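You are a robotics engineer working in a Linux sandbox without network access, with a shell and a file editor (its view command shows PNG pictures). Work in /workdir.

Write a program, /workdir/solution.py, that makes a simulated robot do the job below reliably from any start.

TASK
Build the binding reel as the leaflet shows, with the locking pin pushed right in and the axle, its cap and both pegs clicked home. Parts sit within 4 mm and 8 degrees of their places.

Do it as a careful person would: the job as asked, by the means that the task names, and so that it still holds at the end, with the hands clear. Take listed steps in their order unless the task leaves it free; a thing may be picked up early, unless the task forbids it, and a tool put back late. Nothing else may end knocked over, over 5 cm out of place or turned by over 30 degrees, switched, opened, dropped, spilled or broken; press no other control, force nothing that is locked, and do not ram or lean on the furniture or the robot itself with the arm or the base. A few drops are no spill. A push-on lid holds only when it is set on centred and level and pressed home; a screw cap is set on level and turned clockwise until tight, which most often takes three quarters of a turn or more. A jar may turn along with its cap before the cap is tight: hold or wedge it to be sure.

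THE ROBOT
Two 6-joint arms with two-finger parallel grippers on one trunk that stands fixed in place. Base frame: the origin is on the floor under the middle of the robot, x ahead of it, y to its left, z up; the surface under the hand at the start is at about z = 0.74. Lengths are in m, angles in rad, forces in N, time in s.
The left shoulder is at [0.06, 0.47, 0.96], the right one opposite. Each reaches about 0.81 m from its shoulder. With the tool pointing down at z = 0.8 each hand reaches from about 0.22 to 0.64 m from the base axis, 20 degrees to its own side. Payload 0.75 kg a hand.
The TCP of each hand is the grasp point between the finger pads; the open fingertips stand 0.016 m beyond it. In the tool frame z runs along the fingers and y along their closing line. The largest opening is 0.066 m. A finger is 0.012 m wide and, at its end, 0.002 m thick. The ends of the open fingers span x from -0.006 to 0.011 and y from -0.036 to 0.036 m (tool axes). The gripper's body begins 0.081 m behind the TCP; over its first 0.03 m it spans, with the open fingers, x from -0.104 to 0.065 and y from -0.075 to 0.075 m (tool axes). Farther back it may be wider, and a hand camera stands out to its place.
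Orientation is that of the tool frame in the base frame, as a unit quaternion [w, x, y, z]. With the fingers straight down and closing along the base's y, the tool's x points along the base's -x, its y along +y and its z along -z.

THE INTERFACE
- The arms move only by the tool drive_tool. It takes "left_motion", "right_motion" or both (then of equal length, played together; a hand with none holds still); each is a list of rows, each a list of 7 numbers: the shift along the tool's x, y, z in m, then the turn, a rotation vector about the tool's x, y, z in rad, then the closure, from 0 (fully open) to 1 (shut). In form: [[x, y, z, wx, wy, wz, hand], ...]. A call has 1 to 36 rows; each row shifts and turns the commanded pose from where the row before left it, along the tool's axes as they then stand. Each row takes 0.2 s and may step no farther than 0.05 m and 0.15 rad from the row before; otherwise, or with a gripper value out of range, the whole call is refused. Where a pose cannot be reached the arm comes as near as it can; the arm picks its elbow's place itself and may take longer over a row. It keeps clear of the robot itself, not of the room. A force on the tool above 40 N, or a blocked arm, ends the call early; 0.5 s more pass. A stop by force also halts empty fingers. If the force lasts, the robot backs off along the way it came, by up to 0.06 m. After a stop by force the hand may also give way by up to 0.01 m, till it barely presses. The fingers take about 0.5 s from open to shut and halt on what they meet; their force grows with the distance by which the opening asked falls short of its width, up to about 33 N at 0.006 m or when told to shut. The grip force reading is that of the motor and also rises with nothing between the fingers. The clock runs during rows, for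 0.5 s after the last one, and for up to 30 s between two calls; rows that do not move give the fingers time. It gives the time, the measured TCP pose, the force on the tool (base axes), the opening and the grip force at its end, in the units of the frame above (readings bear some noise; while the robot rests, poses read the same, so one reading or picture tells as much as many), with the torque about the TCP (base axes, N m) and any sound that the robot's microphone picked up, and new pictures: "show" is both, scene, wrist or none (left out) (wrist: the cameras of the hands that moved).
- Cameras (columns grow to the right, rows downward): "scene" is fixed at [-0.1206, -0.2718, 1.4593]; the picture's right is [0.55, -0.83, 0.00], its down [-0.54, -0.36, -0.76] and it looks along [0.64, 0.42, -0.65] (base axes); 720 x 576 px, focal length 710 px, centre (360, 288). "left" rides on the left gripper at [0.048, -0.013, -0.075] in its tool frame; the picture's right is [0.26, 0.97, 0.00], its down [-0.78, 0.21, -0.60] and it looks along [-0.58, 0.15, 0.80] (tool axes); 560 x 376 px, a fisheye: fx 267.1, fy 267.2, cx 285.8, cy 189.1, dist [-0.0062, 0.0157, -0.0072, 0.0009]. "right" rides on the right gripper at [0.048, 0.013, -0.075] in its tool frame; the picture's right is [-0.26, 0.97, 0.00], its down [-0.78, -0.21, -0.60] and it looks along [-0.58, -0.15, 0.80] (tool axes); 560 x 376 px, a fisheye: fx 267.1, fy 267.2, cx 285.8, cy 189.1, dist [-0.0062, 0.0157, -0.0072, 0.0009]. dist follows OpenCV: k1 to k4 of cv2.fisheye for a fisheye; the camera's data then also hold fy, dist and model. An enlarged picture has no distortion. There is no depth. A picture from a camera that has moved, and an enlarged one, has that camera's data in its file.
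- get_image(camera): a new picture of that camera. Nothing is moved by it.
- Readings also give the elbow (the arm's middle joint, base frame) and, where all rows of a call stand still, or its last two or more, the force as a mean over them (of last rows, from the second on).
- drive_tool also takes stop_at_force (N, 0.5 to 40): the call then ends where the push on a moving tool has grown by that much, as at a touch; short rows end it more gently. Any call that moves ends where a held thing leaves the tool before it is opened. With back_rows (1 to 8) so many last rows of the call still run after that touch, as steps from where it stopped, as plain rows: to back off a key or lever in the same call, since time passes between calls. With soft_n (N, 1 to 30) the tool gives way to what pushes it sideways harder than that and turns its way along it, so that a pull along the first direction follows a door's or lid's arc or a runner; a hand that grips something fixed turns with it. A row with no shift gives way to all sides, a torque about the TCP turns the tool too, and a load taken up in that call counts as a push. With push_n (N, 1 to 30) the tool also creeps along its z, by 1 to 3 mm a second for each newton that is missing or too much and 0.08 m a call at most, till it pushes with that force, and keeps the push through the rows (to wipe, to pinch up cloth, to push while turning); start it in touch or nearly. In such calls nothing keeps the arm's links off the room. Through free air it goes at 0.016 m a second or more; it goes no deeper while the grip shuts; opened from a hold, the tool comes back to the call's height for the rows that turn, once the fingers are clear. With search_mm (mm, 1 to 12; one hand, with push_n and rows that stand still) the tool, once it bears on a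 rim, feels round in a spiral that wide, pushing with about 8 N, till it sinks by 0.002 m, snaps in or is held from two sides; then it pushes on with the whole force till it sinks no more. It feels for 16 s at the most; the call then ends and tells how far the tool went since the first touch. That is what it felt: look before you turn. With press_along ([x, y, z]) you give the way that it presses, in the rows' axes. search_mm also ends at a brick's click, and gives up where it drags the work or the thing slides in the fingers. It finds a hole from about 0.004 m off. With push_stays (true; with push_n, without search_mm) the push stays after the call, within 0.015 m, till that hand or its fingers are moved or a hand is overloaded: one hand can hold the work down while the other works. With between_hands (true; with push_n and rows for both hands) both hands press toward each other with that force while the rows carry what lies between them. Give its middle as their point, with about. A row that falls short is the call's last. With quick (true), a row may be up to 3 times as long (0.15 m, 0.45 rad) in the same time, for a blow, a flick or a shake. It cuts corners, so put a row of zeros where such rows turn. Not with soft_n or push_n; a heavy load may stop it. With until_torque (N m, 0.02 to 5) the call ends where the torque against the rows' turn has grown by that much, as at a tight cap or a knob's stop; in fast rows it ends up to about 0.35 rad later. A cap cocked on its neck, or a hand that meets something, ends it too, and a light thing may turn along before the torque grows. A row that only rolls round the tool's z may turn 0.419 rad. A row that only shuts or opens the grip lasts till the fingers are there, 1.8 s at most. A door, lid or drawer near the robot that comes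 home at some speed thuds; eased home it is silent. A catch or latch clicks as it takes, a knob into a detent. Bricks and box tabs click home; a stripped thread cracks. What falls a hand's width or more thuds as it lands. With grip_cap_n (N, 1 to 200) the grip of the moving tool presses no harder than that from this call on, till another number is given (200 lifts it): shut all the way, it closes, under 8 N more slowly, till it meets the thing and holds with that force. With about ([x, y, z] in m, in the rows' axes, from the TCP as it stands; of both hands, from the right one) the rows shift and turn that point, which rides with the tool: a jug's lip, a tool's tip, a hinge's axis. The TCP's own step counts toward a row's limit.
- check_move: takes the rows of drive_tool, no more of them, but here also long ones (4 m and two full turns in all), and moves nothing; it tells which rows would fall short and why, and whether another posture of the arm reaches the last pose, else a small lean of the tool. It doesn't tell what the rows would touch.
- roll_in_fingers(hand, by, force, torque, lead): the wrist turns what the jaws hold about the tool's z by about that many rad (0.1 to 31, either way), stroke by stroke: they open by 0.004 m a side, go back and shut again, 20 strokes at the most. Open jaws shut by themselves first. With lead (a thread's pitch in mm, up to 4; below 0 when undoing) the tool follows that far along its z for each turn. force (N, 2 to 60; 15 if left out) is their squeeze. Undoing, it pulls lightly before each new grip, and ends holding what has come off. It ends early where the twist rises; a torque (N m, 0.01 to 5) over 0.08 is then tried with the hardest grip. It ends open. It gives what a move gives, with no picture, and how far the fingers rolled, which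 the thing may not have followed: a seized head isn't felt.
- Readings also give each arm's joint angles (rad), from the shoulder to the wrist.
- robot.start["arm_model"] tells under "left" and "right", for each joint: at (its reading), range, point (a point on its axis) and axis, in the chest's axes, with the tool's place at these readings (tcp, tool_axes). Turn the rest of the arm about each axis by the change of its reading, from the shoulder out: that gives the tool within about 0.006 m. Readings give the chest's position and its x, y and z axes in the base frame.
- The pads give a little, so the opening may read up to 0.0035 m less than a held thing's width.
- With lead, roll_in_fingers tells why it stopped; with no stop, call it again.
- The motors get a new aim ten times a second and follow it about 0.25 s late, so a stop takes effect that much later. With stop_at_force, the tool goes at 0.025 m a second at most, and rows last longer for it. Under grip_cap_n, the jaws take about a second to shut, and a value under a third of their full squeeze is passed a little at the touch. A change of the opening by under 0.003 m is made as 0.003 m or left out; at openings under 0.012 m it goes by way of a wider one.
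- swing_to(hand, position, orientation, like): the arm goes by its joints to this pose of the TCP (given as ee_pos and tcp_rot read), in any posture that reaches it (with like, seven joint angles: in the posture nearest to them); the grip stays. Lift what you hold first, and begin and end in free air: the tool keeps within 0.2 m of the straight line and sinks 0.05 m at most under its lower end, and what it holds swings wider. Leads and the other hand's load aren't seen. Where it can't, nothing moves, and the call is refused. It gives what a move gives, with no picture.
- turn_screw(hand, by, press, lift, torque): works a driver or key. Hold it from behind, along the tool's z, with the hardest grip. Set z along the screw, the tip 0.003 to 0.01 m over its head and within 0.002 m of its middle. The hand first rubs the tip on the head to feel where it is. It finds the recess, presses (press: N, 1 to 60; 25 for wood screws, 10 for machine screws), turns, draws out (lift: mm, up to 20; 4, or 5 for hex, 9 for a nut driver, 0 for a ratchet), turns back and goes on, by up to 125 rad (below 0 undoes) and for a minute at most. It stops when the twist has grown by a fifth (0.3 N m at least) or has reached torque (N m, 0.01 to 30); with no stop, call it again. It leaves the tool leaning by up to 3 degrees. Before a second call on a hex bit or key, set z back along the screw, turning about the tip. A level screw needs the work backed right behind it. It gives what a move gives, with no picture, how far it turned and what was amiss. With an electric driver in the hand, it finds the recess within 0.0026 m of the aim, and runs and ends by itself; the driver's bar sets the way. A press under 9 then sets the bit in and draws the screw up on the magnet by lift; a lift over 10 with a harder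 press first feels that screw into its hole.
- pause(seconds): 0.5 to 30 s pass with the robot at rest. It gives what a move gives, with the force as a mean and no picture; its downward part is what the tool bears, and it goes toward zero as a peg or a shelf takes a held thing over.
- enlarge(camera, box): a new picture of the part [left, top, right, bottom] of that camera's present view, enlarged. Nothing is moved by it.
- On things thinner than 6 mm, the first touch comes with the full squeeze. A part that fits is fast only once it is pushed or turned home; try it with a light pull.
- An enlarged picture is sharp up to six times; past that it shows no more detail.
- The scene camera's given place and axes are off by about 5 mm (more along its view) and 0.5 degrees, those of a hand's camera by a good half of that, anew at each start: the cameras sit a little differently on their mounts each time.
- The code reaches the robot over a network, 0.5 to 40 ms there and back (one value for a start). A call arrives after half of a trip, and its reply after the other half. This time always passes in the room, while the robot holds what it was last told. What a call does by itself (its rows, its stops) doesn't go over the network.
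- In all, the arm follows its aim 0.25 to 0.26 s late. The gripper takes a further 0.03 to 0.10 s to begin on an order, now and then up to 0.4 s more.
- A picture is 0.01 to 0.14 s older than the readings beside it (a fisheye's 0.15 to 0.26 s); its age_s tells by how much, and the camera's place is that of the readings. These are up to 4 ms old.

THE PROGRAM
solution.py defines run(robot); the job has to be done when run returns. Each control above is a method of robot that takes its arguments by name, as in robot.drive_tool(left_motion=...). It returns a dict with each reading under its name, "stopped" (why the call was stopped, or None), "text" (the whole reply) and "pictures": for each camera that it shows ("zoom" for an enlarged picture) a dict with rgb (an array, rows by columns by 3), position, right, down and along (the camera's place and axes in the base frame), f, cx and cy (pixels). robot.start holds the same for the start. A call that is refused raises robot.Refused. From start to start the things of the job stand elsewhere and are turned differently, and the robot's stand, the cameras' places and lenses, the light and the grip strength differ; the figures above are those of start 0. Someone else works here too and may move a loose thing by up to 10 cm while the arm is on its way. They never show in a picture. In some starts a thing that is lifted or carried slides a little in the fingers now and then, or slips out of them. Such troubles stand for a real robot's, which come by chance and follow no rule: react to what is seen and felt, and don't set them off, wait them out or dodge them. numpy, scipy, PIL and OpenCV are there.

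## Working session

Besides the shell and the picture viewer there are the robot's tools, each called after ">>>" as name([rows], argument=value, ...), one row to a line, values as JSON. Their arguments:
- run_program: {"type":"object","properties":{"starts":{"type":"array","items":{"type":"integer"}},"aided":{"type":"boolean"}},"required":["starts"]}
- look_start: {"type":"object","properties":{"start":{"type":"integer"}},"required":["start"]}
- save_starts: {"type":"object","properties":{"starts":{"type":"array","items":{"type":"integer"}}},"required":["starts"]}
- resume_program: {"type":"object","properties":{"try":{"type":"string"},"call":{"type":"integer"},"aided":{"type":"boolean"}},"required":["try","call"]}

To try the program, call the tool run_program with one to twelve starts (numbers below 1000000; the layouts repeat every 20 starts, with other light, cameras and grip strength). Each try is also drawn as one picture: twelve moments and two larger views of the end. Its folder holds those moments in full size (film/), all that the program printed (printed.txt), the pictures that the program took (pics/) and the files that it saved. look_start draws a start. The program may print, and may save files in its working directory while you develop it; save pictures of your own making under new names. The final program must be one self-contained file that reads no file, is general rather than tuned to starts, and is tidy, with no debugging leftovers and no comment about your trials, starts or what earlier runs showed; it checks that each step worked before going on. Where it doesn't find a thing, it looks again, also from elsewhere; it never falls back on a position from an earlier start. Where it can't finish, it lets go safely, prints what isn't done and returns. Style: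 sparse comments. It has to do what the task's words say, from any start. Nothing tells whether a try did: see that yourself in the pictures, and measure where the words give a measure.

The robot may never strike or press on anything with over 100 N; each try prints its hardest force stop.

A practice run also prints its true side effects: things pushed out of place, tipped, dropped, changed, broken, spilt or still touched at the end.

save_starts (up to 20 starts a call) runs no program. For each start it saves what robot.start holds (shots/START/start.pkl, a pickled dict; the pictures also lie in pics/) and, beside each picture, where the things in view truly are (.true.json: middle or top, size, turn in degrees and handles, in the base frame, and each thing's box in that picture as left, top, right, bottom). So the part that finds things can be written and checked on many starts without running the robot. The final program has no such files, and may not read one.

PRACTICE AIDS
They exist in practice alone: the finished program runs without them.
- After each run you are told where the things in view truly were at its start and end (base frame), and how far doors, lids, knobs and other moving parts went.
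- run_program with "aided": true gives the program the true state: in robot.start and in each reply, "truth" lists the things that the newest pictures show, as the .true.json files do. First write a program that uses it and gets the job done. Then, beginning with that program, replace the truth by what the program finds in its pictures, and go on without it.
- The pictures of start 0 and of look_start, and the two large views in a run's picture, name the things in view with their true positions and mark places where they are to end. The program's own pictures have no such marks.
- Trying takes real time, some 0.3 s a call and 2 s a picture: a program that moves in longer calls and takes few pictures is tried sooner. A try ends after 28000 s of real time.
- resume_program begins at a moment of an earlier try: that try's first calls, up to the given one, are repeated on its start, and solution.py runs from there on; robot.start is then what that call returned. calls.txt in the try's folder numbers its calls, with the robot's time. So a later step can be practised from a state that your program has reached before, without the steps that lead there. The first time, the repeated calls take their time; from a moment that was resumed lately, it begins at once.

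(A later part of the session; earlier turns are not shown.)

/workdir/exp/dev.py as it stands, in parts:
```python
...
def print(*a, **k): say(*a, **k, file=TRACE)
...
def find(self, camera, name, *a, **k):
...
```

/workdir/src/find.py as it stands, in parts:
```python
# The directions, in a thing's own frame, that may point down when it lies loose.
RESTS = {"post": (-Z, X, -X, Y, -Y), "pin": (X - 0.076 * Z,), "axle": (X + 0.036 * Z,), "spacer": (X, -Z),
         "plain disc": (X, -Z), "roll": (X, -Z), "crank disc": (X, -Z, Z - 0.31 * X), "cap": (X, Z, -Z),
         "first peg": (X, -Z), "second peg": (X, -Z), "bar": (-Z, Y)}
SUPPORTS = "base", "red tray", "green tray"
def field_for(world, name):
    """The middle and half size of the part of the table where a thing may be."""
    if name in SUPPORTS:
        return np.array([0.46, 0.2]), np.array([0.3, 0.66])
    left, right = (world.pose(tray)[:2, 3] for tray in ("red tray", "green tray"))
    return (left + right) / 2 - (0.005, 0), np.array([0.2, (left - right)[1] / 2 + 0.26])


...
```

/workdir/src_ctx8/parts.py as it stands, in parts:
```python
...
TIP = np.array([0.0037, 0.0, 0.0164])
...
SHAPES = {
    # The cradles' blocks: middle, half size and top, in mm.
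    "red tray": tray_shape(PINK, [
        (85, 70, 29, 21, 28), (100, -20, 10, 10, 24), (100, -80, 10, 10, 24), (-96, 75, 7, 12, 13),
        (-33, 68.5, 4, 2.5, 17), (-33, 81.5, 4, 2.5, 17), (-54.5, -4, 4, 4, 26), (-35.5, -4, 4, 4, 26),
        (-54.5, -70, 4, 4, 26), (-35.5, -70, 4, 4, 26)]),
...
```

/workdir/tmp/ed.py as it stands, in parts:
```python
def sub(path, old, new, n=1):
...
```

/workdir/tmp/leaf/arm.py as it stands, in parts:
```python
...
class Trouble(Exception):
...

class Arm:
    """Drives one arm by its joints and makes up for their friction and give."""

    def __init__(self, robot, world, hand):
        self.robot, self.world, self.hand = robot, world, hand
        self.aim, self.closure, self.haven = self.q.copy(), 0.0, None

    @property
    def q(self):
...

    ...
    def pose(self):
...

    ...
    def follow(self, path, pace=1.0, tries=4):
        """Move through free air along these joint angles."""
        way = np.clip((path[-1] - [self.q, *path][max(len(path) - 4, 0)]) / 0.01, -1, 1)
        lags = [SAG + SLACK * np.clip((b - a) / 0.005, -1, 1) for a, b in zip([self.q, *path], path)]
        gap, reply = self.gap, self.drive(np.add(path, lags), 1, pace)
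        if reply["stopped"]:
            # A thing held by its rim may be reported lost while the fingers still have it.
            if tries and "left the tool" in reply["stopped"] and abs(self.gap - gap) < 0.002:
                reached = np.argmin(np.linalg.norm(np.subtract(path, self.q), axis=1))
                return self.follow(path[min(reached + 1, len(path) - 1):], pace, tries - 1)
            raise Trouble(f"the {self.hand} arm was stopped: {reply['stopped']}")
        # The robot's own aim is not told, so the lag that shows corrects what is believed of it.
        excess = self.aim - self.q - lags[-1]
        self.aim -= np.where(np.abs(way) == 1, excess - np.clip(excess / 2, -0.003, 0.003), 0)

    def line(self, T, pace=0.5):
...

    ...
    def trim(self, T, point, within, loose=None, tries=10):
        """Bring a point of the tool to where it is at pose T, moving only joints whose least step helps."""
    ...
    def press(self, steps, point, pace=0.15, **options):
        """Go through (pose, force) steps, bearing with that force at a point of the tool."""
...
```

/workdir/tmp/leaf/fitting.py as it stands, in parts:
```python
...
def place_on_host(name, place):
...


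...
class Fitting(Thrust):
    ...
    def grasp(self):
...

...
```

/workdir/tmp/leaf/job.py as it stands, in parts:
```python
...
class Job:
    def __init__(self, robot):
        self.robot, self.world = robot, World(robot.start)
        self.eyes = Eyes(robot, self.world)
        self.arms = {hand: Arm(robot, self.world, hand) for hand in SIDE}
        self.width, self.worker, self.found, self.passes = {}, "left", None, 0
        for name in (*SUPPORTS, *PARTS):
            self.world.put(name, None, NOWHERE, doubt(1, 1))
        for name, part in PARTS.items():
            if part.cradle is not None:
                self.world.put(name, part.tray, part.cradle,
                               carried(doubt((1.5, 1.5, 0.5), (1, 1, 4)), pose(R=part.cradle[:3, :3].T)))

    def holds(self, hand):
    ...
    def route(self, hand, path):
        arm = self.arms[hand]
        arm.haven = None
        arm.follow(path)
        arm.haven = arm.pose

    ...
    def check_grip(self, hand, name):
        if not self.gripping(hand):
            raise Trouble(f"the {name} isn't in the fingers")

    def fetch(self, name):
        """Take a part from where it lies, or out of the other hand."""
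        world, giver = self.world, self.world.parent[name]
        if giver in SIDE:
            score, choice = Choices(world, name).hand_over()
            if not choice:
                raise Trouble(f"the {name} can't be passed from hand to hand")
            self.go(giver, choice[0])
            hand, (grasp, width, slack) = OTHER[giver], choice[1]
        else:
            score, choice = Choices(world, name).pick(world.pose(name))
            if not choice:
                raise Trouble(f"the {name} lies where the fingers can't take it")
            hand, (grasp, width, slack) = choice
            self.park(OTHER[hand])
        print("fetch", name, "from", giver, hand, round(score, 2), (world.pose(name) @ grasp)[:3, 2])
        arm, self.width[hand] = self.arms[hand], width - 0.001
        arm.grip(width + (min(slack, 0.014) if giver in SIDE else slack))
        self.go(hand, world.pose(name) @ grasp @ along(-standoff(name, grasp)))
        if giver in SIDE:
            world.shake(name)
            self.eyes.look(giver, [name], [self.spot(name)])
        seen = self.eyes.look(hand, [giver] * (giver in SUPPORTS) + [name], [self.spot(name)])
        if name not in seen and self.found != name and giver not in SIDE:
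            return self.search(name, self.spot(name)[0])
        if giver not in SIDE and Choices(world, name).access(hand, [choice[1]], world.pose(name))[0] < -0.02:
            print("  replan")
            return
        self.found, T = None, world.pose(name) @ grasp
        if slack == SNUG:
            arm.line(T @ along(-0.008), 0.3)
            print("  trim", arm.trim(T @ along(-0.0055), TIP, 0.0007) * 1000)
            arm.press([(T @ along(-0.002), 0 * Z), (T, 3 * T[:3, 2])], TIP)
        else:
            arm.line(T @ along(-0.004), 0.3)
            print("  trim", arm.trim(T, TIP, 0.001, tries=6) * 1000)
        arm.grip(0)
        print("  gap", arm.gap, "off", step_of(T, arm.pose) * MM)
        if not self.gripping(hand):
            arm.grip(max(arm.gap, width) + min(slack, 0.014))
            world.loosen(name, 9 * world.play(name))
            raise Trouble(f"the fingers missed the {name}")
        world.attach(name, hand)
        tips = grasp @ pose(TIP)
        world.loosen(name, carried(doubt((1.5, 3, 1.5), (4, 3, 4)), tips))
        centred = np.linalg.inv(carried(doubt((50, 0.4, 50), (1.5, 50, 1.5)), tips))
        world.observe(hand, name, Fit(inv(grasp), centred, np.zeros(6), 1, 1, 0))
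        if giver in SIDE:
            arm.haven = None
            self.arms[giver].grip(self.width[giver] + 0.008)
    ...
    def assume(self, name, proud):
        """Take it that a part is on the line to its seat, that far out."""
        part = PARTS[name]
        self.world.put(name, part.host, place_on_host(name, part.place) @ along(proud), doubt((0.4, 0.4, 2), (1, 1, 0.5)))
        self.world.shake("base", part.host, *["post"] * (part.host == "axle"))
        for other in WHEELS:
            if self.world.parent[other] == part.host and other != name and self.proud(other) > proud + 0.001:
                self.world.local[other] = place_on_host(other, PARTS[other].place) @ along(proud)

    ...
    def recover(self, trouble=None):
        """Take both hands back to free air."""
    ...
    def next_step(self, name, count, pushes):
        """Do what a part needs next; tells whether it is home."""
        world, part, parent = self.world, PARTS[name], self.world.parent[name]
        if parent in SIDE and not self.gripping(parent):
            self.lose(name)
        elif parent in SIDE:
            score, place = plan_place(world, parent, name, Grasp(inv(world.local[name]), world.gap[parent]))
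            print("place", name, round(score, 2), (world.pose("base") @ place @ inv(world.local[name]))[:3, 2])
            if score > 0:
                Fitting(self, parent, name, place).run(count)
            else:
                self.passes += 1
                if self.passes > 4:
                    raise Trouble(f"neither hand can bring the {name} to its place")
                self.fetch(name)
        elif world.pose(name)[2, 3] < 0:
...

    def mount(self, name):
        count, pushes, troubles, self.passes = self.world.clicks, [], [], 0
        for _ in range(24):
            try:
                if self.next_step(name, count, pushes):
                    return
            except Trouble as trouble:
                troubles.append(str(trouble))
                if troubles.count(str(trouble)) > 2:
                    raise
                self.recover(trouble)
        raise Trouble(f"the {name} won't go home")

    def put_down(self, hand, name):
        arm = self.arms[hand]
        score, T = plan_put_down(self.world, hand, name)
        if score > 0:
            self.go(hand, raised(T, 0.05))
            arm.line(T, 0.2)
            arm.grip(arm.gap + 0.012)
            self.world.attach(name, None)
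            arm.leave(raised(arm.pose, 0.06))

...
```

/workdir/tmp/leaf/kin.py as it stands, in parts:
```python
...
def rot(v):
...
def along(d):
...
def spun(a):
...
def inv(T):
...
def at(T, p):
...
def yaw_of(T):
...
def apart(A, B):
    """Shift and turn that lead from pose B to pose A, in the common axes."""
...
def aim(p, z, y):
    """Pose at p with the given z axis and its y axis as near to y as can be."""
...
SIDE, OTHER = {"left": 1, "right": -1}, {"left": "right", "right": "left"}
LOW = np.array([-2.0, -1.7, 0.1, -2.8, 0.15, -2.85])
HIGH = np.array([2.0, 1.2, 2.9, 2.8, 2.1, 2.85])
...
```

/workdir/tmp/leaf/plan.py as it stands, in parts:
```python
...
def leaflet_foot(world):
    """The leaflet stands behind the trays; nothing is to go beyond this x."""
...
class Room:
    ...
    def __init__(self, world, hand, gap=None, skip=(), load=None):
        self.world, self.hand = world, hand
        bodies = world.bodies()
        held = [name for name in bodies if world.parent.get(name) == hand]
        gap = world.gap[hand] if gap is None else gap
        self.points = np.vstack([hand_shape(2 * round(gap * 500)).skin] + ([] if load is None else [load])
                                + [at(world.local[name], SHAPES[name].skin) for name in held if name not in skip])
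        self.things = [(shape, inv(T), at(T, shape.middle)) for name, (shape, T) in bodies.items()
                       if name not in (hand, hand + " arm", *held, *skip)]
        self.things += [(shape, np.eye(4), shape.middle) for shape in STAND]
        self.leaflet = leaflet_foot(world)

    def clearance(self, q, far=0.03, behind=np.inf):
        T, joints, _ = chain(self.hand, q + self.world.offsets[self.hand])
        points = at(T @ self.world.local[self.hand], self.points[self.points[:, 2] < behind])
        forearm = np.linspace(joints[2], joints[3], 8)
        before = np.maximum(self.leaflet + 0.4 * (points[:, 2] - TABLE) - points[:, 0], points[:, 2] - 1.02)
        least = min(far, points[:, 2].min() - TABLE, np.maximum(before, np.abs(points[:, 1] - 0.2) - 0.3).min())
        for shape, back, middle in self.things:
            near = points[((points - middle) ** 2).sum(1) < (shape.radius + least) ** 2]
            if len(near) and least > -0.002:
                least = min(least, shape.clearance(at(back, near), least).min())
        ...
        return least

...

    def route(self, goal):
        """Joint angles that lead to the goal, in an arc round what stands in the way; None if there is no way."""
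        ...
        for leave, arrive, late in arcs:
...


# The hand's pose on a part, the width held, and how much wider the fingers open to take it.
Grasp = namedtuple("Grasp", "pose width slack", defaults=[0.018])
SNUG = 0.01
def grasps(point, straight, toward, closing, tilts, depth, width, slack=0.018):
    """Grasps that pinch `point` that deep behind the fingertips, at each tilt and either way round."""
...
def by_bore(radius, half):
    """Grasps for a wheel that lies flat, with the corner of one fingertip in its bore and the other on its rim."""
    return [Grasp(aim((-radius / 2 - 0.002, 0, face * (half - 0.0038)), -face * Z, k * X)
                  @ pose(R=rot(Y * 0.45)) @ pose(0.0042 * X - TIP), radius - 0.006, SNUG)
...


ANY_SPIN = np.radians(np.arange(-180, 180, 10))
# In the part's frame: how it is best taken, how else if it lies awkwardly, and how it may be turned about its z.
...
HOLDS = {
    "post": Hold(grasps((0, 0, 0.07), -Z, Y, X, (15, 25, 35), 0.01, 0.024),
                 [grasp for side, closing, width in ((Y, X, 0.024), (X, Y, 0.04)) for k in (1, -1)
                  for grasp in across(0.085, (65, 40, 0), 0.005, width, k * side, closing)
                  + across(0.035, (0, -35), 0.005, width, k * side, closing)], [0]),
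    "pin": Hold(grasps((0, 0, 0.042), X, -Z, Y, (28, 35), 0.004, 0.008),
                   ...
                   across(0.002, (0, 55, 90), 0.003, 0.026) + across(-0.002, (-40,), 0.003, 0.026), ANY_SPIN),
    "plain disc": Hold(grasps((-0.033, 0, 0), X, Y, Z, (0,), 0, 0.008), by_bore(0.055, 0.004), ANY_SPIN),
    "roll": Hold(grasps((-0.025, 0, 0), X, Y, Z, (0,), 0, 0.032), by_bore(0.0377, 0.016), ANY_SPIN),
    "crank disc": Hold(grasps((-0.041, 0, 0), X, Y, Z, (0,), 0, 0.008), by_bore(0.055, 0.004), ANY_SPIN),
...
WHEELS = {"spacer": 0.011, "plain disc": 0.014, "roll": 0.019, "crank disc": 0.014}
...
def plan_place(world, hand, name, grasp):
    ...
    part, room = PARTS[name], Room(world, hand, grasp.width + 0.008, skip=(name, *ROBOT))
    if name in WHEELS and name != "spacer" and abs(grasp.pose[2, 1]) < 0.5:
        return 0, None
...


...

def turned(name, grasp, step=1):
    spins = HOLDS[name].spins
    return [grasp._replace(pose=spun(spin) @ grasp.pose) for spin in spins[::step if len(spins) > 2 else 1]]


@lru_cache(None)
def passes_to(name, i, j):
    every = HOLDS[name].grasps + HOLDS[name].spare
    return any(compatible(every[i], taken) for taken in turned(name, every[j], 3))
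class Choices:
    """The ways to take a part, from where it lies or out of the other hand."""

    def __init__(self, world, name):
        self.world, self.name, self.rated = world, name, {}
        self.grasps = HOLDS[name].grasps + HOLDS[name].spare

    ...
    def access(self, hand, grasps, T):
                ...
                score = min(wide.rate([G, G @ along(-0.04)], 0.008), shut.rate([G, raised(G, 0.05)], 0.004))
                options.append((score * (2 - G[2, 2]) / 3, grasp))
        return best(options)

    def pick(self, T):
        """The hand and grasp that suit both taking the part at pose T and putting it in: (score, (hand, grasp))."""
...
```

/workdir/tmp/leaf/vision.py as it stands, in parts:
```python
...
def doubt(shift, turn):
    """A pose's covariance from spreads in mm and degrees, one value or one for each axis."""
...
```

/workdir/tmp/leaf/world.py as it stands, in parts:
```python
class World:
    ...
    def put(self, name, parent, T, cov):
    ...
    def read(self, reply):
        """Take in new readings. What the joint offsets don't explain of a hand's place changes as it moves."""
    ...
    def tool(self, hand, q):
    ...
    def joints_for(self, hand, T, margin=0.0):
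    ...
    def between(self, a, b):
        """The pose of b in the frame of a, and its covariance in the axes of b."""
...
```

```bash
cd /workdir; cat tmp/v.py tmp/l2.py tmp/ed.py tmp/p4.py; ls exp tmp/*.py
```

```text
# usage: v.py run size look[:pic] ...   overlays of the estimates after each look -> tmp/a.png
exec(open('/workdir/tmp/lib.py').read())
def mk(cls,d): o=cls.__new__(cls); o.__dict__.update(d); return o
def load_look(run,n,after=True):
    d=sorted(glob.glob(f'/workdir/runs/{run}*'))[0]+'/looks/%04d'%n
    cam,w,pics=pickle.load(open(d+'.pkl','rb'))
    if after and os.path.exists(d+'.after'): w=pickle.load(open(d+'.after','rb'))
    out=[]
    for p in pics:
        p=mk(Picture,p); p.rgb=(cv2.imdecode(p.rgb,1)[...,::-1] if p.rgb.dtype==np.uint8 else p.rgb).astype(np.float32); p.tone=np.log(p.rgb+25); out.append(p)
    return cam,mk(World,w),out
def shown(cam,W,pic,raw=False,hands=False):
    if raw: return np.clip(pic.rgb,0,255).astype(np.uint8)[...,::-1].copy()
    V=inv(W.pose(cam+' camera')); B={n:(s,V@T) for n,(s,T) in W.bodies().items()}
    return draw(pic,[v for n,v in B.items() if 'arm' not in n and (hands or n not in SIDE)],others=[v for n,v in B.items() if 'arm' in n or (n in SIDE and not hands)])
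if __name__=='__main__':
    run,size=sys.argv[1],int(sys.argv[2]); ims=[]
    for a in sys.argv[3:]:
        raw='r' in a; hands='h' in a; before='b' in a; a=a.strip('rhb'); n,_,i=a.partition(':')
        cam,W,pics=load_look(run,int(n),not before)
        for k in ([int(i)] if i else range(len(pics))):
            k=min(k,len(pics)-1); im=shown(cam,W,pics[k],raw,hands)
            if not raw and size<500:
                r=shown(cam,W,pics[k],True); m=cv2.dilate((im!=r).any(2).astype(np.uint8),np.ones((2,2)))>0
                g=(im[...,1]==255)&(im[...,0]==0); g=cv2.dilate(g.astype(np.uint8),np.ones((2,2)))>0
                r[m]=(255,0,255); r[g]=(0,255,0); im=r
            cv2.putText(im,f'{n} {cam}',(5,25),0,.8,(255,255,0),2); ims.append(im)
    mont(ims,1400//size,'/workdir/tmp/a.png',size)
exec(open('/workdir/tmp/v.py').read().split("if __na"+"me__")[0])
import re
for r in sys.argv[1:]:
    run=r.split('/')[-1]
    for f in sorted(glob.glob(r+'/looks/*.pkl'))[:6]:
        cam,W,pics=load_look(run,int(f[-8:-4]),False)
        if cam=='scene': break
    W.put('leaflet',None,NOWHERE,doubt(1,1)); E=mk(Eyes,dict(world=W)); E.shoot=lambda *a:pics
    t=time.time(); S=E.sightings('scene','leaflet',*field_for(W,'leaflet'))
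    c=likely_poses(W,'scene',pics[0],'leaflet',*field_for(W,'leaflet'))
    L=pickle.load(open(r+'/log.pkl','rb')); tr=[t for l in L for t in l[3].get('truth') or [] if 'leaflet' in t['name']]
    out=''
    for s in S[:1]:
        E.suppose('leaflet',W.pose('scene camera')@s.pose); W.observe('scene camera','leaflet',s); T=W.pose('leaflet'); out+=f' {s.share:.2f}/{s.support:.0f} {T[:3,3]*1000} {np.degrees(yaw_of(T)):.0f} |'
    print(run,'%.2f'%c[0][0],out,tr and (tr[0]['centre'],tr[0]['yaw']+90),'%.1fs'%(time.time()-t))
def sub(path, old, new, n=1):
    s = open(path).read()
    assert s.count(old) >= 1, (path, old)
    open(path, "w").write(s.replace(old, new, n))
def between(path, a, b, new):
    s = open(path).read(); i = s.index(a); j = s.index(b, i) if b else len(s)
    open(path, "w").write(s[:i] + new + s[j:])
# nominal plans, with hold-down for the grip and for the push
exec(open('/workdir/tmp/p1.py').read().split("if __na"+"me__=='__main__':\n  for s in map")[0])
rest=lambda W,h: W.joints_for(h,aim((0.3,0.47*SIDE[h]-0.05,1.04),-Z,Y))
for s in map(int,sys.argv[1:]):
    W=world_of(s)
    if W is None: print(s,'no tray'); continue
    W.local['base']=base_station(W); print(s,W.local['base'][:2,3],np.degrees(yaw_of(W.local['base'])).round(),end=' '); t=time.time()
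    for n,p in PARTS.items():
        for h in SIDE: W.q[h]=rest(W,h)
        sc,ch=Choices(W,n).pick(W.pose(n))
        if not ch: print(n,'NONE',end=' '); W.put(n,'base',p.place,doubt(1,1)); continue
        h,G=ch; s2,place=plan_place(W,h,n,G)
        print(f'{n[:3]}{h[0].upper()}{sc/max(s2,.01):.1f}/{s2:.1f}',end='')
        W.put(n,'base',p.place,doubt(1,1)); seat=W.pose(n)
        ps,(ph,PG)=plan_push(W,n,seat); print(f' p{ph[0]}{ps:.1f}',end='')
        if n in('axle','cap'):
            for hh,T,gap in ((h,W.pose('base')@place@G.pose,G.width),(ph,seat@PG,0)):
                for k in SIDE: W.q[k]=rest(W,k)
                W.q[hh]=W.joints_for(hh,T); W.gap[hh]=gap; t1=time.time()
                print(' HD%.1f'%plan_hold_down(W,OTHER[hh],seat[:3,3])[0],end=''); W.gap[hh]=.066
        print(end=' | ')
    print('%.0fs'%(time.time()-t),flush=True)
tmp/a1.py
tmp/a2.py
tmp/c1.py
tmp/c2.py
tmp/cases.py
tmp/dims.py
tmp/e.py
tmp/ed.py
tmp/f1.py
tmp/f2.py
tmp/f3.py
tmp/f4.py
tmp/f5.py
tmp/f6.py
tmp/f7.py
tmp/f8.py
tmp/f9.py
tmp/g1.py
tmp/g2.py
tmp/g3.py
tmp/g4.py
tmp/g5.py
tmp/g6.py
tmp/h1.py
tmp/h2.py
tmp/h3.py
tmp/l1.py
tmp/l2.py
tmp/l3.py
tmp/layouts.py
tmp/lg.py
tmp/lib.py
tmp/models.py
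tmp/mont.py
tmp/p1.py
tmp/p2.py
tmp/p3.py
tmp/p4.py
tmp/p5.py
tmp/plot.py
tmp/q.py
tmp/q1.py
tmp/q2.py
tmp/q3.py
tmp/rel.py
tmp/t1.py
tmp/t2.py
tmp/t3.py
tmp/v.py

exp:
bore.py
common.py
dev.py
e1.py
e2.py
e3.py
e4.py
e5.py
e6.py
e7.py
e8.py
e9.py
f1.py
f2.py
f3.py
g1.py
g2.py
g3.py
g4.py
g5.py
g6.py
h1.py
inject.py
pool_all.py
```

```bash
cd /workdir; grep -n "crank" runs/041_start70/trace.txt | cut -c1-200 | head -60; cat tmp/lib.py
```

```text
278:fetch crank disc from green tray right 1.1 [ 0.17 -0.01 -0.98]
279: #591 r: green tray 0.70/0.53/245 0.5mm 0.4d; crank disc 0.86/0.81/654 0.8mm 0.1d
282: #603 r: crank disc 0.84/0.81/583 0.8mm 0.4d
284:place crank disc 0.82 [-0.05  0.94 -0.32]
285: #607 r: post 0.85/0.82/40 1.7mm 0.4d; axle 0.87/0.72/157 1.2mm 0.5d; crank disc 0.73/0.27/502 3.5mm 3.3d
286: #611 s: post 0.69/0.55/101 0.3mm 0.0d; axle 0.76/0.70/132 0.2mm 0.0d; crank disc 0.81/0.61/595 3.2mm 1.4d
287: #614 r: post 0.91/0.85/54 0.7mm 0.1d; axle 0.94/0.13/126 0.9mm 0.5d; crank disc 0.72/0.24/495 2.4mm 1.3d
294: #631 r: post 0.59/0.31/68 0.6mm 0.8d; post 0.60/0.33/74 1.0mm 2.3d; axle 0.80/0.57/112 1.7mm 0.6d; crank disc 0.72/0.22/481 0.4mm 0.2d
298: #639 r: post 0.95/0.93/178 3.5mm 0.2d; axle 0.64/0.61/122 2.1mm 0.8d; axle 0.64/0.62/122 1.5mm 1.7d; crank disc 0.33/0.01/118 10.7mm 1.7d; crank disc 0.63/0.15/375 16.6mm 1.1d
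299: #642 s: post 0.75/0.59/376 2.6mm 0.5d; axle 0.62/0.48/125 1.2mm 0.7d; axle 0.67/0.48/130 0.4mm 1.5d; crank disc 0.84/0.74/594 1.7mm 0.3d
301:  TRUE crank disc age 0 [-14.14   0.18  -2.  ] tilt 92 base [0.337, 0.189, 0.766] -177.0
302:== crank disc call 642 t 1149.5 real 1772 cpu 298
import os,json,glob,pickle,sys,time
for f in os.environ.get('MODS','kin shapes colours vision parts world arm eyes find plan slide fitting job').split():
    if os.path.exists(f'/workdir/src/{f}.py'): exec(compile(open(f'/workdir/src/{f}.py').read(),f,'exec'))
sys.path.insert(0,'/workdir/tmp')
from mont import mont
np.set_printoptions(suppress=True,linewidth=200,precision=2)
def loadpic(png):
    d=json.load(open(png[:-4]+'.json')); d['rgb']=cv2.imread(png)[...,::-1]; return Picture(d)
def draw(pic,items,scale=1,others=(),im=None):
    if im is None: im=cv2.resize(np.clip(pic.rgb,0,255).astype(np.uint8)[...,::-1],None,fx=scale,fy=scale,interpolation=cv2.INTER_CUBIC)
    for k,(shape,M) in enumerate(items):
        e=visible_edges(pic,shape,M,[o for j,o in enumerate(items) if j!=k]+list(others),4.0)
        if not len(e['p']): continue
        o,s=edge_peaks(pic,e,3,1)
        for p,oo,ss in zip(e['px'],o[:,0],s[:,0]):
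            q=np.round((p+0.5)*scale-0.5).astype(int)
            im[max(q[1],0):q[1]+1+(scale>1),max(q[0],0):q[0]+1+(scale>1)]=(0,255,0) if abs(oo)<1 and ss>.15 else (255,0,255)
    return im
def hitz(pic,px,z,C=None):
    C=pic.pose if C is None else C
    r=pic.rays(px)@C[:3,:3].T
    return C[:3,3]+r*((z-C[2,3])/r[...,2:])
MM = np.array([1e3] * 3 + [57.3] * 3)
```

```bash
cd /workdir; diff src/parts.py src_ctx8/parts.py; for f in src/*.py; do cmp -s $f src_ctx8/$(basename $f) || echo differs $f; done; cat exp/bore.py; cat tmp/cases.py | head -50; cat tmp/p5.py
```

```text
7d6
< HANDLE = np.array([0.036, 0, 0])
59,60c58,59
< def with_handle(shape):
<     return shape.rod((0.004, 0.03), 0.007, WOOD, (0, 0.0015), (0.5, 1), HANDLE[:2])
---
> def crank_shape():
>     return wheel(0.055, 0.004, YELLOW, 0.0015, 0.007).block(span(0.036, 0.008), span(0, 0.008), (0.004, 0.03), WOOD)
80c79
<     "crank disc": with_handle(wheel(0.055, 0.004, YELLOW, 0.0015, 0.007)),
---
>     "crank disc": crank_shape(),
differs src/parts.py

def _run(robot):
    job = Job(robot); world = job.world
    start = int(os.getcwd().split("start")[-1]); rng = np.random.default_rng(start)
    for hand in SIDE:
        job.arms[hand].grip(OPENING); job.eyes.calibrate(hand)
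    job.search("green tray", (0.45, -0.1)); world.put("red tray", None, pose((0, 0.63, 0)) @ world.pose("green tray"), doubt(1, 1))
    job.search("base", (0.45, 0.2))
    name, radius, half = ("roll", .0377, .016) if start % 3 == 0 else ("plain disc", .055, .004)
    Choices.worth = lambda self, hand, i, passes=2: float(hand == "right")
    job.fetch(name); hand = world.parent[name]; arm = job.arms[hand]
    B = world.pose("base"); room = Room(world, hand); G = inv(world.local[name])
    opts = []
    for yaw in np.arange(12) * np.pi / 6:
        for flip in (1, -1):
            for spin in np.arange(12) * np.pi / 6:
                T = pose(at(B, (.05, 0, DECK))) @ spun(yaw) @ pose(R=rot(Y * (np.pi / 2 + flip * .8))) @ spun(spin)
                T = raised(T, at(B, (0, 0, DECK))[2] + .01 - at(T, SHAPES[name].corners)[:, 2].min()) @ G
                opts.append((room.rate([T, raised(T, .05)], .005) * (2 - T[2, 2]), T))
    score, T = best(opts); print("lay", name, score)
    job.go(hand, raised(T, .05)); arm.line(T); arm.grip(.066); arm.line(T @ along(-.05)); arm.line(raised(arm.pose, .05))
    job.lose(name)
    variants = [(t, f, r) for t in (.4, .62) for f in (14, 200) for r in (-.03, .04, .08)]
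    for k in rng.permutation(len(variants)):
        tilt, force, roll = variants[k]; push = 4
        try:
            gs = [Grasp(pose((-.0055, 0, face * (half - 0.0038)), rot(-Y * face * roll)) @ aim((-radius / 2 + .0035, 0, 0), -face * Z, k * X) @ pose(R=rot(Y * tilt)) @ pose(0.0042 * X - TIP), radius - 0.006, SNUG) for face in (1, -1) for k in (1, -1)]
            score, (hand, g) = best((s, (h, g)) for h in SIDE for g0 in gs for s, g in [Choices(world, name).access(h, turned(name, g0), world.pose(name))])
            arm = job.arms[hand]; job.park(OTHER[hand]); grasp, width, slack = g
            arm.grip(width + slack)
            job.go(hand, world.pose(name) @ grasp @ along(-0.05))
            if not job.eyes.look(hand, [name], [job.spot(name)]): raise Trouble("not seen")
            T = world.pose(name) @ grasp; down = np.sign(world.pose(name)[2, 2]) * -world.pose(name)[:3, 2]
            arm.line(pose(-0.009 * down) @ T, 0.3)
            arm.trim(pose(-0.0055 * down) @ T, TIP, 0.0007)
            r = arm.press([(pose(-0.002 * down) @ T, 0 * Z), (T, push * down)], TIP)
            C = pose(TIP - 0.0042 * X); off = lambda: (np.array([grasp[:3, 0], grasp[:3, 1]]) @ world.pose(name)[:3, :3].T @ apart(arm.pose @ C, T @ C)[:3] * 1000).round(1).tolist() + [round(float(-down @ apart(arm.pose @ C, T @ C)[:3]) * 1000, 1)]
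            o1 = off(); arm.closure = 1.0; arm.drive(rest=6 if force > 50 else 16, grip_cap_n=force); gaps = [arm.gap]; o2 = off(); T1 = arm.pose
            res = "miss"
            if abs(arm.gap - width) < .005:
                try:
                    world.attach(name, hand); res = "lift"
                    arm.leave(raised(arm.pose, .04)); gaps.append(arm.gap); res = "wait"
                    world.read(job.robot.pause(seconds=5)); gaps.append(arm.gap)
                    if arm.gap < .02: raise Trouble("gone")
                    res = "turn"; H = arm.pose; M = pose(job.spot(name)[0])
                    arm.line(raised(M @ pose(R=rot(.5 * H[:3, 1])) @ inv(M) @ H, .03)); gaps.append(arm.gap)
                    arm.line(H); gaps.append(arm.gap); res = "OK" if arm.gap > .02 else "late"
                    arm.line(raised(T1, .001), .3)
                except Trouble as t: pass
            arm.closure = float(1 - (width + slack) / .066); arm.drive(rest=3, grip_cap_n=200)
            world.put(name, None, T @ inv(grasp), carried(doubt((5, 5, 2), 2), pose(R=(T @ inv(grasp))[:3, :3].T)))
            arm.leave(raised(arm.pose, .05))
            print("RESULT", name, hand, variants[k], res, (np.array(gaps) * 1000).round(1), o1, o2, 'rot', (step_of(T, T1)[3:] * 57).round(1), 'rimside', np.sign(grasp[:3, 1] @ grasp[:3, 3]))
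        except Trouble as t:
            job.recover(t); job.lose(name)
    job.finish()
# collects all find calls with the truth at that time
import re,glob,pickle,os,json
TRUE = {"reel base": "base", "reel post": "post", "locking pin": "pin", "binding roll": "roll", "guide bar": "bar",
        "reel axle": "axle", "axle cap": "cap", "guide peg": "peg", "green parts tray": "green tray", "red parts tray": "red tray"}
out=[]
for d in sorted(glob.glob('/workdir/runs/0[34]*_start*')+glob.glob('/workdir/runs/05*_start*')):
    if os.path.basename(d)<'037' or not os.path.exists(d+'/log.pkl'): continue
    L=pickle.load(open(d+'/log.pkl','rb'))
    for line in open(d+'/trace.txt'):
        m=re.match(r' #(\d+) find (\w) (.+) (True|False) ',line)
        if not m: continue
        n,name=int(m[1]),m[3]; key='peg' if 'peg' in name else name
        seen=[(k,[t for t in r['truth'] if TRUE.get(t['name'],t['name'])==key]) for k,_,_,r in L if r.get('truth')]
        seen=[(k,t) for k,t in seen if t]
        near=[t for k,t in seen if n-3<=k<=n+45]
        ts=[t['centre'] for tt in near[:12] for t in tt]
        out.append(dict(run=os.path.basename(d),n=n,cam=m[2],name=name,old=m[4],truth=sorted(set(map(tuple,ts))),info=[(t['yaw'],t.get('tilt')) for t in (near[0] if near else [])]))
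json.dump(out,open('/workdir/tmp/cases.json','w'))
from collections import Counter
print(len(out),Counter(c['name'] for c in out))
for k,v in Counter((c['run'],c['name']) for c in out if c['name'] not in('bar','base','red tray','green tray')).items(): print(k,v,[c for c in out if (c['run'],c['name'])==k][0]['truth'][:3],[c for c in out if (c['run'],c['name'])==k][0]['info'])
# coverage of dropped parts
exec(open('/workdir/tmp/p1.py').read().split("if __na"+"me__=='__main__':\n  for s in map")[0])
rest=lambda W,h: W.joints_for(h,aim((0.3,0.47*SIDE[h]-0.05,1.04),-Z,Y))
def dropped(name,seed):
    rng=np.random.default_rng(seed); s=int(rng.choice([0,1,2,3,4,5,10,11,12,13,16,19]))
    W=world_of(s); G=W.pose('green tray'); W.local['base']=STATION.setdefault(s,None) if STATION.get(s) is not None else base_station(W); STATION[s]=W.local['base']
    for h in SIDE: W.q[h]=rest(W,h)
    for n,p in PARTS.items():
        if n==name: break
        W.put(n,'base',p.place,doubt(1,1))
    a,b=W.pose(name)[:3,3],(W.pose('base')@PARTS[name].place@along(PARTS[name].stroke))[:3,3]
    W.put(name,None,NOWHERE,doubt(1,1)); bodies=W.bodies(); R=resting_poses(name)
    downs=np.array([T[2,:3] for T in R]); kinds=np.unique(downs.round(2),axis=0); k=kinds[rng.integers(len(kinds))]
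    if 'peg' in name or name=='post': k=kinds[np.abs(kinds[:,2])<.5][rng.integers((np.abs(kinds[:,2])<.5).sum())]
    R=[T for T,d in zip(R,downs) if np.allclose(d.round(2),k)]
    while True:
        p=a+rng.uniform()*(b-a)+rng.normal(size=3)*.04; p[2]=support_height(bodies,p)
        T=pose(p)@R[rng.integers(len(R))]; P=at(raised(T,.0005),SHAPES[name].skin)
        low=at(T,SHAPES[name].corners); 
        if all(sh.clearance(at(inv(N),P)).min()>0 for o,(sh,N) in bodies.items() if o!=name) and abs(p[0]-G[0,3])<.19 and all(support_height(bodies,p+.5*(c-p))==p[2] for c in low[::5]): break
    W.put(name,None,T,doubt(1,1)); return s,W,k
STATION={}
def chain_of(W,name):
    sc,ch=Choices(W,name).pick(W.pose(name))
    if not ch: return 'NONE'
    out=''; h,G=ch
    for i in range(4):
        out+=h[0].upper(); W.put(name,h,inv(G.pose),doubt(1,1)); W.gap[h]=G.width; W.gap[OTHER[h]]=.066
        s2=plan_place(W,h,name,G)[0]
        if s2>0: return out+'%.1f'%s2
        sc,ch=Choices(W,name).hand_over()
        if not ch: return out+'-NOPASS'
        h,G=OTHER[h],ch[1]
    return out+'LOOP'
if __name__=='__main__':
  for name in sys.argv[2:]:
    print(name,end=': ',flush=True); t=time.time()
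    for seed in range(int(sys.argv[1])):
        s,W,k=dropped(name,seed); p=W.pose(name)[:3,3]; r=chain_of(W,name)
        print(r+(f'[{seed} L{s} {k} {p}]' if 'NO' in r or 'LOOP' in r else ''),end=' ',flush=True)
    print('%.0fs'%(time.time()-t))
```

```bash
cd /workdir; rm -f tmp/a.png; python3 tmp/v.py 041_start70 460 591:1 603:1 607:1 611:1 639:1 642:1
```

```text
(no output)
```

View /workdir/tmp/a.png

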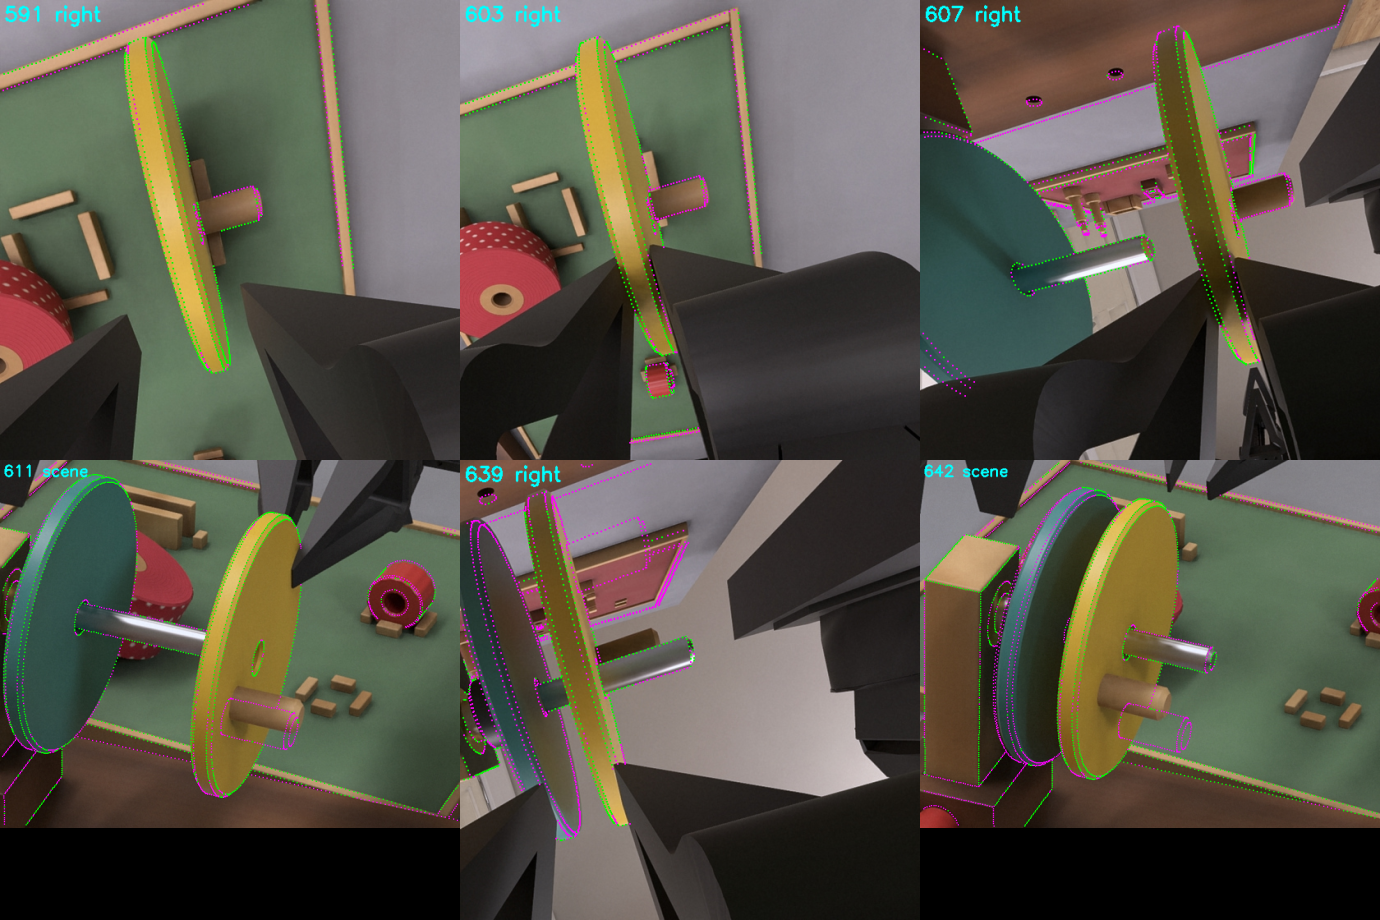

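```bash
cd /workdir; cat > tmp/e.py <<'EOF'
exec(open('tmp/ed.py').read())
P,J,A,F,W='src/plan.py','src/job.py','src/arm.py','src/find.py','src/world.py'
sub(P,'''        self.leaflet = leaflet_foot(world)
''','''        self.leaflet = leaflet_foot(world)
        self.loads = [at(world.local[name], SHAPES[name].middle) for name in held]
''')
between(P,'    def route(self, goal):','# The hand\'s pose on a part','''    def low_ways(self, start, goal, t):
        """Joint paths that keep the load near the straight line, so that it can't fall far."""
        poses = [self.world.tool(self.hand, q) for q in [start, *(start + t * (goal - start))]]
        for load in self.loads:
            spots = np.array([at(T, load) for T in poses])
            for lift, late in ((0, 0), (0.02, 0), (0.02, 0.3), (0.045, 0), (0.045, 0.3), (0.07, 0.3), (0.1, 0.3)):
                shifts = (spots[0] + np.clip((t - 0.5) * (1 + late) + 0.5, 0, 1) * (spots[-1] - spots[0])
                          + np.abs(np.sin(np.pi * t)) ** 0.7 * lift * Z - spots[1:])
                path = [self.world.joints_for(self.hand, pose(shift) @ T) for shift, T in zip(shifts, poses[1:])]
                if all(q is not None for q in path) and np.abs(np.diff([start, *path], axis=0)).max() < 0.35:
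                    yield np.array(path)

    def arcs(self, start, goal, t):
        """Joint paths that swing ever wider."""
        up, rng = -np.eye(6)[1], np.random.default_rng(0)
        arcs = [(lift * up, lift * up, late) for lift, late in ((0, 0), (0.15, 0), (0.3, 0), (0.3, 0.2), (0.5, 0.2))]
        arcs += [(*(rng.uniform(0, 0.7, (2, 1)) * up + rng.normal(size=(2, 6)) * wide), rng.uniform(0, 0.6))
                 for wide in np.linspace(0.05, 0.5, 150)]
        for leave, arrive, late in arcs:
            yield (start + np.clip((t - 0.5) * (1 + late) + 0.5, 0, 1) * (goal - start)
                   + np.abs(np.sin(np.pi * t)) ** 0.8 * (leave + t * (arrive - leave)))

    def route(self, goal):
        """Joint angles that lead to the goal, round what stands in the way; None if there is no way."""
        start, t = self.world.q[self.hand], np.linspace(0, 1, 21)[1:, None]
        wanted = np.minimum(np.minimum(self.clearance(start) * 0.7 + t * 0.1,
                                       self.clearance(goal) * 0.7 + (1 - t) * 0.1), 0.025)[:, 0]
        order = np.random.default_rng(0).permutation(len(t) - 1)
        for path in (*self.low_ways(start, goal, t), *self.arcs(start, goal, t)):
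            true = path[:-1] + self.world.offsets[self.hand]
            if (true > LOW).all() and (true < HIGH).all() and all(self.clearance(path[i]) >= wanted[i] for i in order):
                return list(path)
        return None


''')
sub(P,'''# The hand's pose on a part, the width held, and how much wider the fingers open to take it.
Grasp = namedtuple("Grasp", "pose width slack", defaults=[0.018])''','''# The hand's pose on a part, the width held, how much wider the fingers open, and the point that it may turn about.
Grasp = namedtuple("Grasp", "pose width slack pivot", defaults=[0.018, np.zeros(3)])''')
between(P,'    return [Grasp(aim((-radius / 2 - 0.002','ANY_SPIN =','''    return [Grasp(pose((-0.0055, 0, face * (half - 0.0038)), rot(-0.05 * face * Y))
                  @ aim((0.0035 - radius / 2, 0, 0), -face * Z, k * X) @ pose(R=rot(Y * 0.62)) @ pose(0.0042 * X - TIP),
                  radius - 0.006, SNUG) for face in (1, -1) for k in (1, -1)]


BY_HANDLE = [grasp._replace(pivot=HANDLE) for grasp in grasps(HANDLE + 0.019 * Z, -Z, -X, Y, (20, 45), 0.006, 0.014)]
''')
sub(P,'''0, 0.008), by_bore(0.055, 0.004), ANY_SPIN),
    "cap"''','''0, 0.008), BY_HANDLE + by_bore(0.055, 0.004), ANY_SPIN),
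    "cap"''')
sub(P,'''if name in WHEELS and name != "spacer" and abs(grasp.pose[2, 1]) < 0.5:''','''if name in WHEELS and name != "spacer" and abs(grasp.pose[2, 1]) < 0.5 and grasp.width > 0.02:''')
between(P,'def turned(name','@lru_cache(None)\ndef passes_to','''def turned(name, grasp, step=1):
    """The grasps that are as good as this one by the part's symmetry."""
    spins = HOLDS[name].spins
    poses = [pose(grasp.pivot) @ spun(spin) @ pose(-grasp.pivot) @ grasp.pose for spin in spins[::step if len(spins) > 2 else 1]]
    return [grasp._replace(pose=T) for T in poses if name != "crank disc" or grasp.pivot.any() or at(T, TIP)[0] < 0.015]


''')
sub(P,'''    def __init__(self, world, name):
        self.world, self.name, self.rated = world, name, {}''','''    def __init__(self, world, name, tried=()):
        self.world, self.name, self.tried, self.rated = world, name, tried, {}''')
sub(P,'''                options.append((score * (2 - G[2, 2]) / 3, grasp))''','''                again = sum(np.linalg.norm(apart(G, other)[3:]) < 0.6 for other in self.tried)
                options.append((score * (2 - G[2, 2]) / 3 * 0.7 ** again * (0.04 if slack == SNUG else 1), grasp))''')
sub(P,'self.leaflet + 0.4 * (','self.leaflet + 0.5 * (')
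sub(A,'''class Arm:''','''class Slip(Trouble):
    pass


class Arm:''')
sub(A,'''            # A thing held by its rim may be reported lost while the fingers still have it.
            if tries and "left the tool" in reply["stopped"] and abs(self.gap - gap) < 0.002:
                reached = np.argmin(np.linalg.norm(np.subtract(path, self.q), axis=1))
                return self.follow(path[min(reached + 1, len(path) - 1):], pace, tries - 1)
            raise Trouble(f"the {self.hand} arm was stopped: {reply['stopped']}")
''','''            if "left the tool" not in reply["stopped"]:
                raise Trouble(f"the {self.hand} arm was stopped: {reply['stopped']}")
            # A thing held by its rim may be reported lost while the fingers still have it.
            if not tries or abs(self.gap - gap) > 0.002:
                raise Slip(f"the {self.hand} hand lost its load")
            reached = np.argmin(np.linalg.norm(np.subtract(path, self.q), axis=1))
            return self.follow(path[min(reached + 1, len(path) - 1):], pace, tries - 1)
''')
sub(J,'''        arm.follow(path)
''','''        arm.follow(path, 0.6 if self.holds(hand) else 1)
''')
sub(J,'''raise Trouble(f"the {name} isn't in the fingers")''','''raise Slip(f"the {name} isn't in the fingers")''')
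sub(J,'''raise Trouble(f"the fingers missed the {name}")''','''raise Slip(f"the fingers missed the {name}")''')
sub(J,'''self.width, self.worker, self.found, self.passes = {}, "left", None, 0''','''self.width, self.worker, self.found, self.passes, self.tried = {}, "left", None, 0, []''')
sub(J,'''hand, (grasp, width, slack) = OTHER[giver], choice[1]''','''hand, (grasp, width, slack, _) = OTHER[giver], choice[1]''')
sub(J,'''Choices(world, name).pick(world.pose(name))''','''Choices(world, name, self.tried).pick(world.pose(name))''')
sub(J,'''hand, (grasp, width, slack) = choice''','''hand, (grasp, width, slack, _) = choice''')
sub(J,'''world.pose(name))[0] < -0.02:''','''world.pose(name))[0] < -0.02 * (0.04 if slack == SNUG else 1):''')
between(J,'            arm.line(T @ along(-0.008), 0.3)','        else:\n            arm.line(T @ along(-0.004)','''            up = world.pose(name)[:3, 2] * np.sign(world.pose(name)[2, 2])
            self.tried.append(T)
            arm.line(pose(0.009 * up) @ T, 0.3)
            print("  trim", arm.trim(pose(0.0055 * up) @ T, TIP, 0.0007) * 1000)
            arm.press([(pose(0.002 * up) @ T, 0 * Z), (T, -4 * up)], TIP)
''')
sub(J,'''        self.world.put(name, part.host, place_on_host(name, part.place) @ along(proud), doubt((0.4, 0.4, 2), (1, 1, 0.5)))
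''','''        seat, crank = place_on_host(name, part.place), name == "crank disc"
        spin = crank * yaw_of(inv(self.world.pose(part.host) @ seat) @ self.world.pose(name))
        self.world.put(name, part.host, seat @ along(proud) @ spun(spin), doubt((0.4, 0.4, 2), (1, 1, 8 if crank else 0.5)))
''')
sub(J,'''            print("place", name, round(score, 2), (world.pose("base") @ place @ inv(world.local[name]))[:3, 2])''','''            print("place", name, round(score, 2), score > 0 and (world.pose("base") @ place @ inv(world.local[name]))[:3, 2])''')
between(J,'    def mount(self, name):','    def put_down','''    def mount(self, name):
        count, pushes, troubles, self.passes, self.tried = self.world.clicks, [], [], 0, []
        for _ in range(50):
            try:
                if self.next_step(name, count, pushes):
                    return
            except Trouble as trouble:
                troubles.append(str(trouble))
                if troubles.count(str(trouble)) > (10 if isinstance(trouble, Slip) else 2):
                    raise
                self.recover(trouble)
        raise Trouble(f"the {name} won't go home")

''')
sub(F,'''RESTS = {"post": (-Z, X, -X, Y, -Y), "pin": (X - 0.076 * Z,), "axle": (X + 0.036 * Z,), "spacer": (X, -Z),
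         "plain disc": (X, -Z), "roll": (X, -Z), "crank disc": (X, -Z, Z - 0.31 * X), "cap": (X, Z, -Z),
''','''WHEEL_RESTS = X, -Z, -Z - 0.3 * X, -Z - 0.7 * X, -Z - 1.7 * X
RESTS = {"post": (-Z, X, -X, Y, -Y), "pin": (X - 0.076 * Z,), "axle": (X + 0.036 * Z,), "spacer": (X, -Z),
         "plain disc": WHEEL_RESTS, "roll": WHEEL_RESTS, "crank disc": (*WHEEL_RESTS, Z - 0.31 * X), "cap": (X, Z, -Z),
''')
sub(F,'''return (left + right) / 2 - (0.005, 0), np.array([0.2, ''','''return (left + right) / 2 + (0.015, 0), np.array([0.22, ''')
EOF
python3 tmp/e.py; grep -n "Grasp(\|width, slack" src/*.py | cut -c1-150; cat tmp/p1.py | head -40; cat tmp/f2.py
```

```text
src/job.py:190:            hand, (grasp, width, slack, _) = OTHER[giver], choice[1]
src/job.py:195:            hand, (grasp, width, slack, _) = choice
src/job.py:313:            score, place = plan_place(world, parent, name, Grasp(inv(world.local[name]), world.gap[parent]))
src/plan.py:100:def grasps(point, straight, toward, closing, tilts, depth, width, slack=0.018):
src/plan.py:102:    return [Grasp(aim(point, np.cos(t) * straight + np.sin(t) * toward, k * closing) @ pose(Z * depth - TIP), width, slack)
src/plan.py:113:    return [Grasp(pose((-0.0055, 0, face * (half - 0.0038)), rot(-0.05 * face * Y))
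src/plan.py:219:        width, slack, options = grasps[0].width, grasps[0].slack, [(-1, None)]
src/plan.py:245:        taker, held = OTHER[giver], Grasp(inv(world.local[self.name]), world.gap[giver])
exec(open('/workdir/tmp/layouts.py').read().split("if __na"+"me__")[0])
def world_of(s):
    start=pickle.load(open(f'/workdir/shots/{s}/start.pkl','rb')); W=World(start); Eyes(type('R',(),dict(start=start)),W); t=truths(s)
    if 'red parts tray' not in t: t['red parts tray']=[dict(centre=(np.array(t['reel post'][0]['centre'])-rot(Z*np.radians(t['reel post'][0]['yaw']+96))@[.085,.07,0]),yaw=t['reel post'][0]['yaw']+6)] if 'reel post' in t else None
    if t['red parts tray'] is None: return None
    def fl(n,tray=False):
        u=t[n][0]; yaw=np.radians(u['yaw'])
        return flat(*u['centre'][:2],TABLE,wrap(2*(yaw+np.pi/2))/2 if tray else yaw)
    c=doubt(1,1); W.put('base',None,fl('reel base'),c)
    for n in ('red','green'):
        if n+' parts tray' not in t: return None
        W.put(n+' tray',None,fl(n+' parts tray',True),c)
    for n,p in PARTS.items():
        W.put(n,p.tray,p.cradle if p.cradle is not None else inv(W.pose(p.tray))@fl('guide bar')@along(.008) if 'guide bar' in t else flat(.026,0,.008,0),c)
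    return W
def goal_of(W):
    G=W.pose('green tray'); x=G[0,3]-.035
    y=.112
    while SHAPES['green tray'].clearance(at(inv(G)@flat(x,y,TABLE,np.pi),SHAPES['base'].skin)).min()<.022: y+=.003
    return flat(x,y,TABLE,np.pi)
if __name__=='__main__':
  for s in map(int,sys.argv[1:]):
    W=world_of(s)
    if W is None: print(s,'no tray'); continue
    t=time.time(); W.local['base']=base_station(W); print(s,W.local['base'][:2,3],np.degrees(yaw_of(W.local['base'])).round(),end=' ')
    for n,p in PARTS.items():
        sc,ch=Choices(W,n).pick(W.pose(n))
        if not ch: print(n,'NONE',end=' '); W.put(n,'base',p.place,doubt(1,1)); continue
        h,G=ch; s2,place=plan_place(W,h,n,G)
        A=W.pose(n)@G.pose; B=W.pose('base')@place@G.pose
        if len(sys.argv)<4: print(f'  {n:11s} {h} {sc/max(s2,.01):.2f} {s2:.2f} pick z',A[:3,2],'x',A[:3,0],'place z',B[:3,2],'x',B[:3,0],W.joints_for(h,B))
        else: print(f'{n[:3]}{h[0].upper()} {sc/max(s2,.01):.1f}/{s2:.1f}',end=' ')
        W.put(n,'base',p.place,doubt(1,1))
    print('%.0fs'%(time.time()-t),flush=True)
exec(open('/workdir/tmp/v.py').read().split("if __na"+"me__")[0])
import re
from collections import defaultdict
def one(a):
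    run,n,names,ctx=a
    cam,W,pics=load_look(run,n,True); E=mk(Eyes,dict(world=W)); out=[]
    for name in names:
        if name in SIDE: continue
        f=E.match(cam,pics,name)
        if f and f.support>25: out.append((name,'held' if W.parent[name] in SIDE else 'home' if name in PARTS and W.parent[name]==PARTS[name].host else 'loose',cam[0]=='s',f.share,f.firm,f.support,run[-2:],n))
    return out
jobs=[]
for run in sys.argv[1:]:
    for line in open(f'/workdir/runs/{run}/trace.txt'):
        m=re.match(r' #(\d+) \w: (.+)',line)
        if m: jobs.append((run,int(m[1]),list(dict.fromkeys(re.match(r'[a-z ]+',p.strip())[0].strip() for p in m[2].split(';'))),0))
from multiprocessing import Pool
with Pool(2) as P: R=sum(P.map(one,jobs),[])
pickle.dump(R,open('/workdir/tmp/f2.pkl','wb'))
D=defaultdict(list)
for r in R: D[r[:2]].append(r)
for k,v in sorted(D.items()):
    a=np.array([r[3:5] for r in v]); print(k,len(v),'share',np.percentile(a[:,0],[0,10,50]),'firm',np.percentile(a[:,1],[0,10,25,50]),[(r[6],r[7],round(r[3],2),round(r[4],2)) for r in sorted(v,key=lambda r:r[4])[:2]])
```

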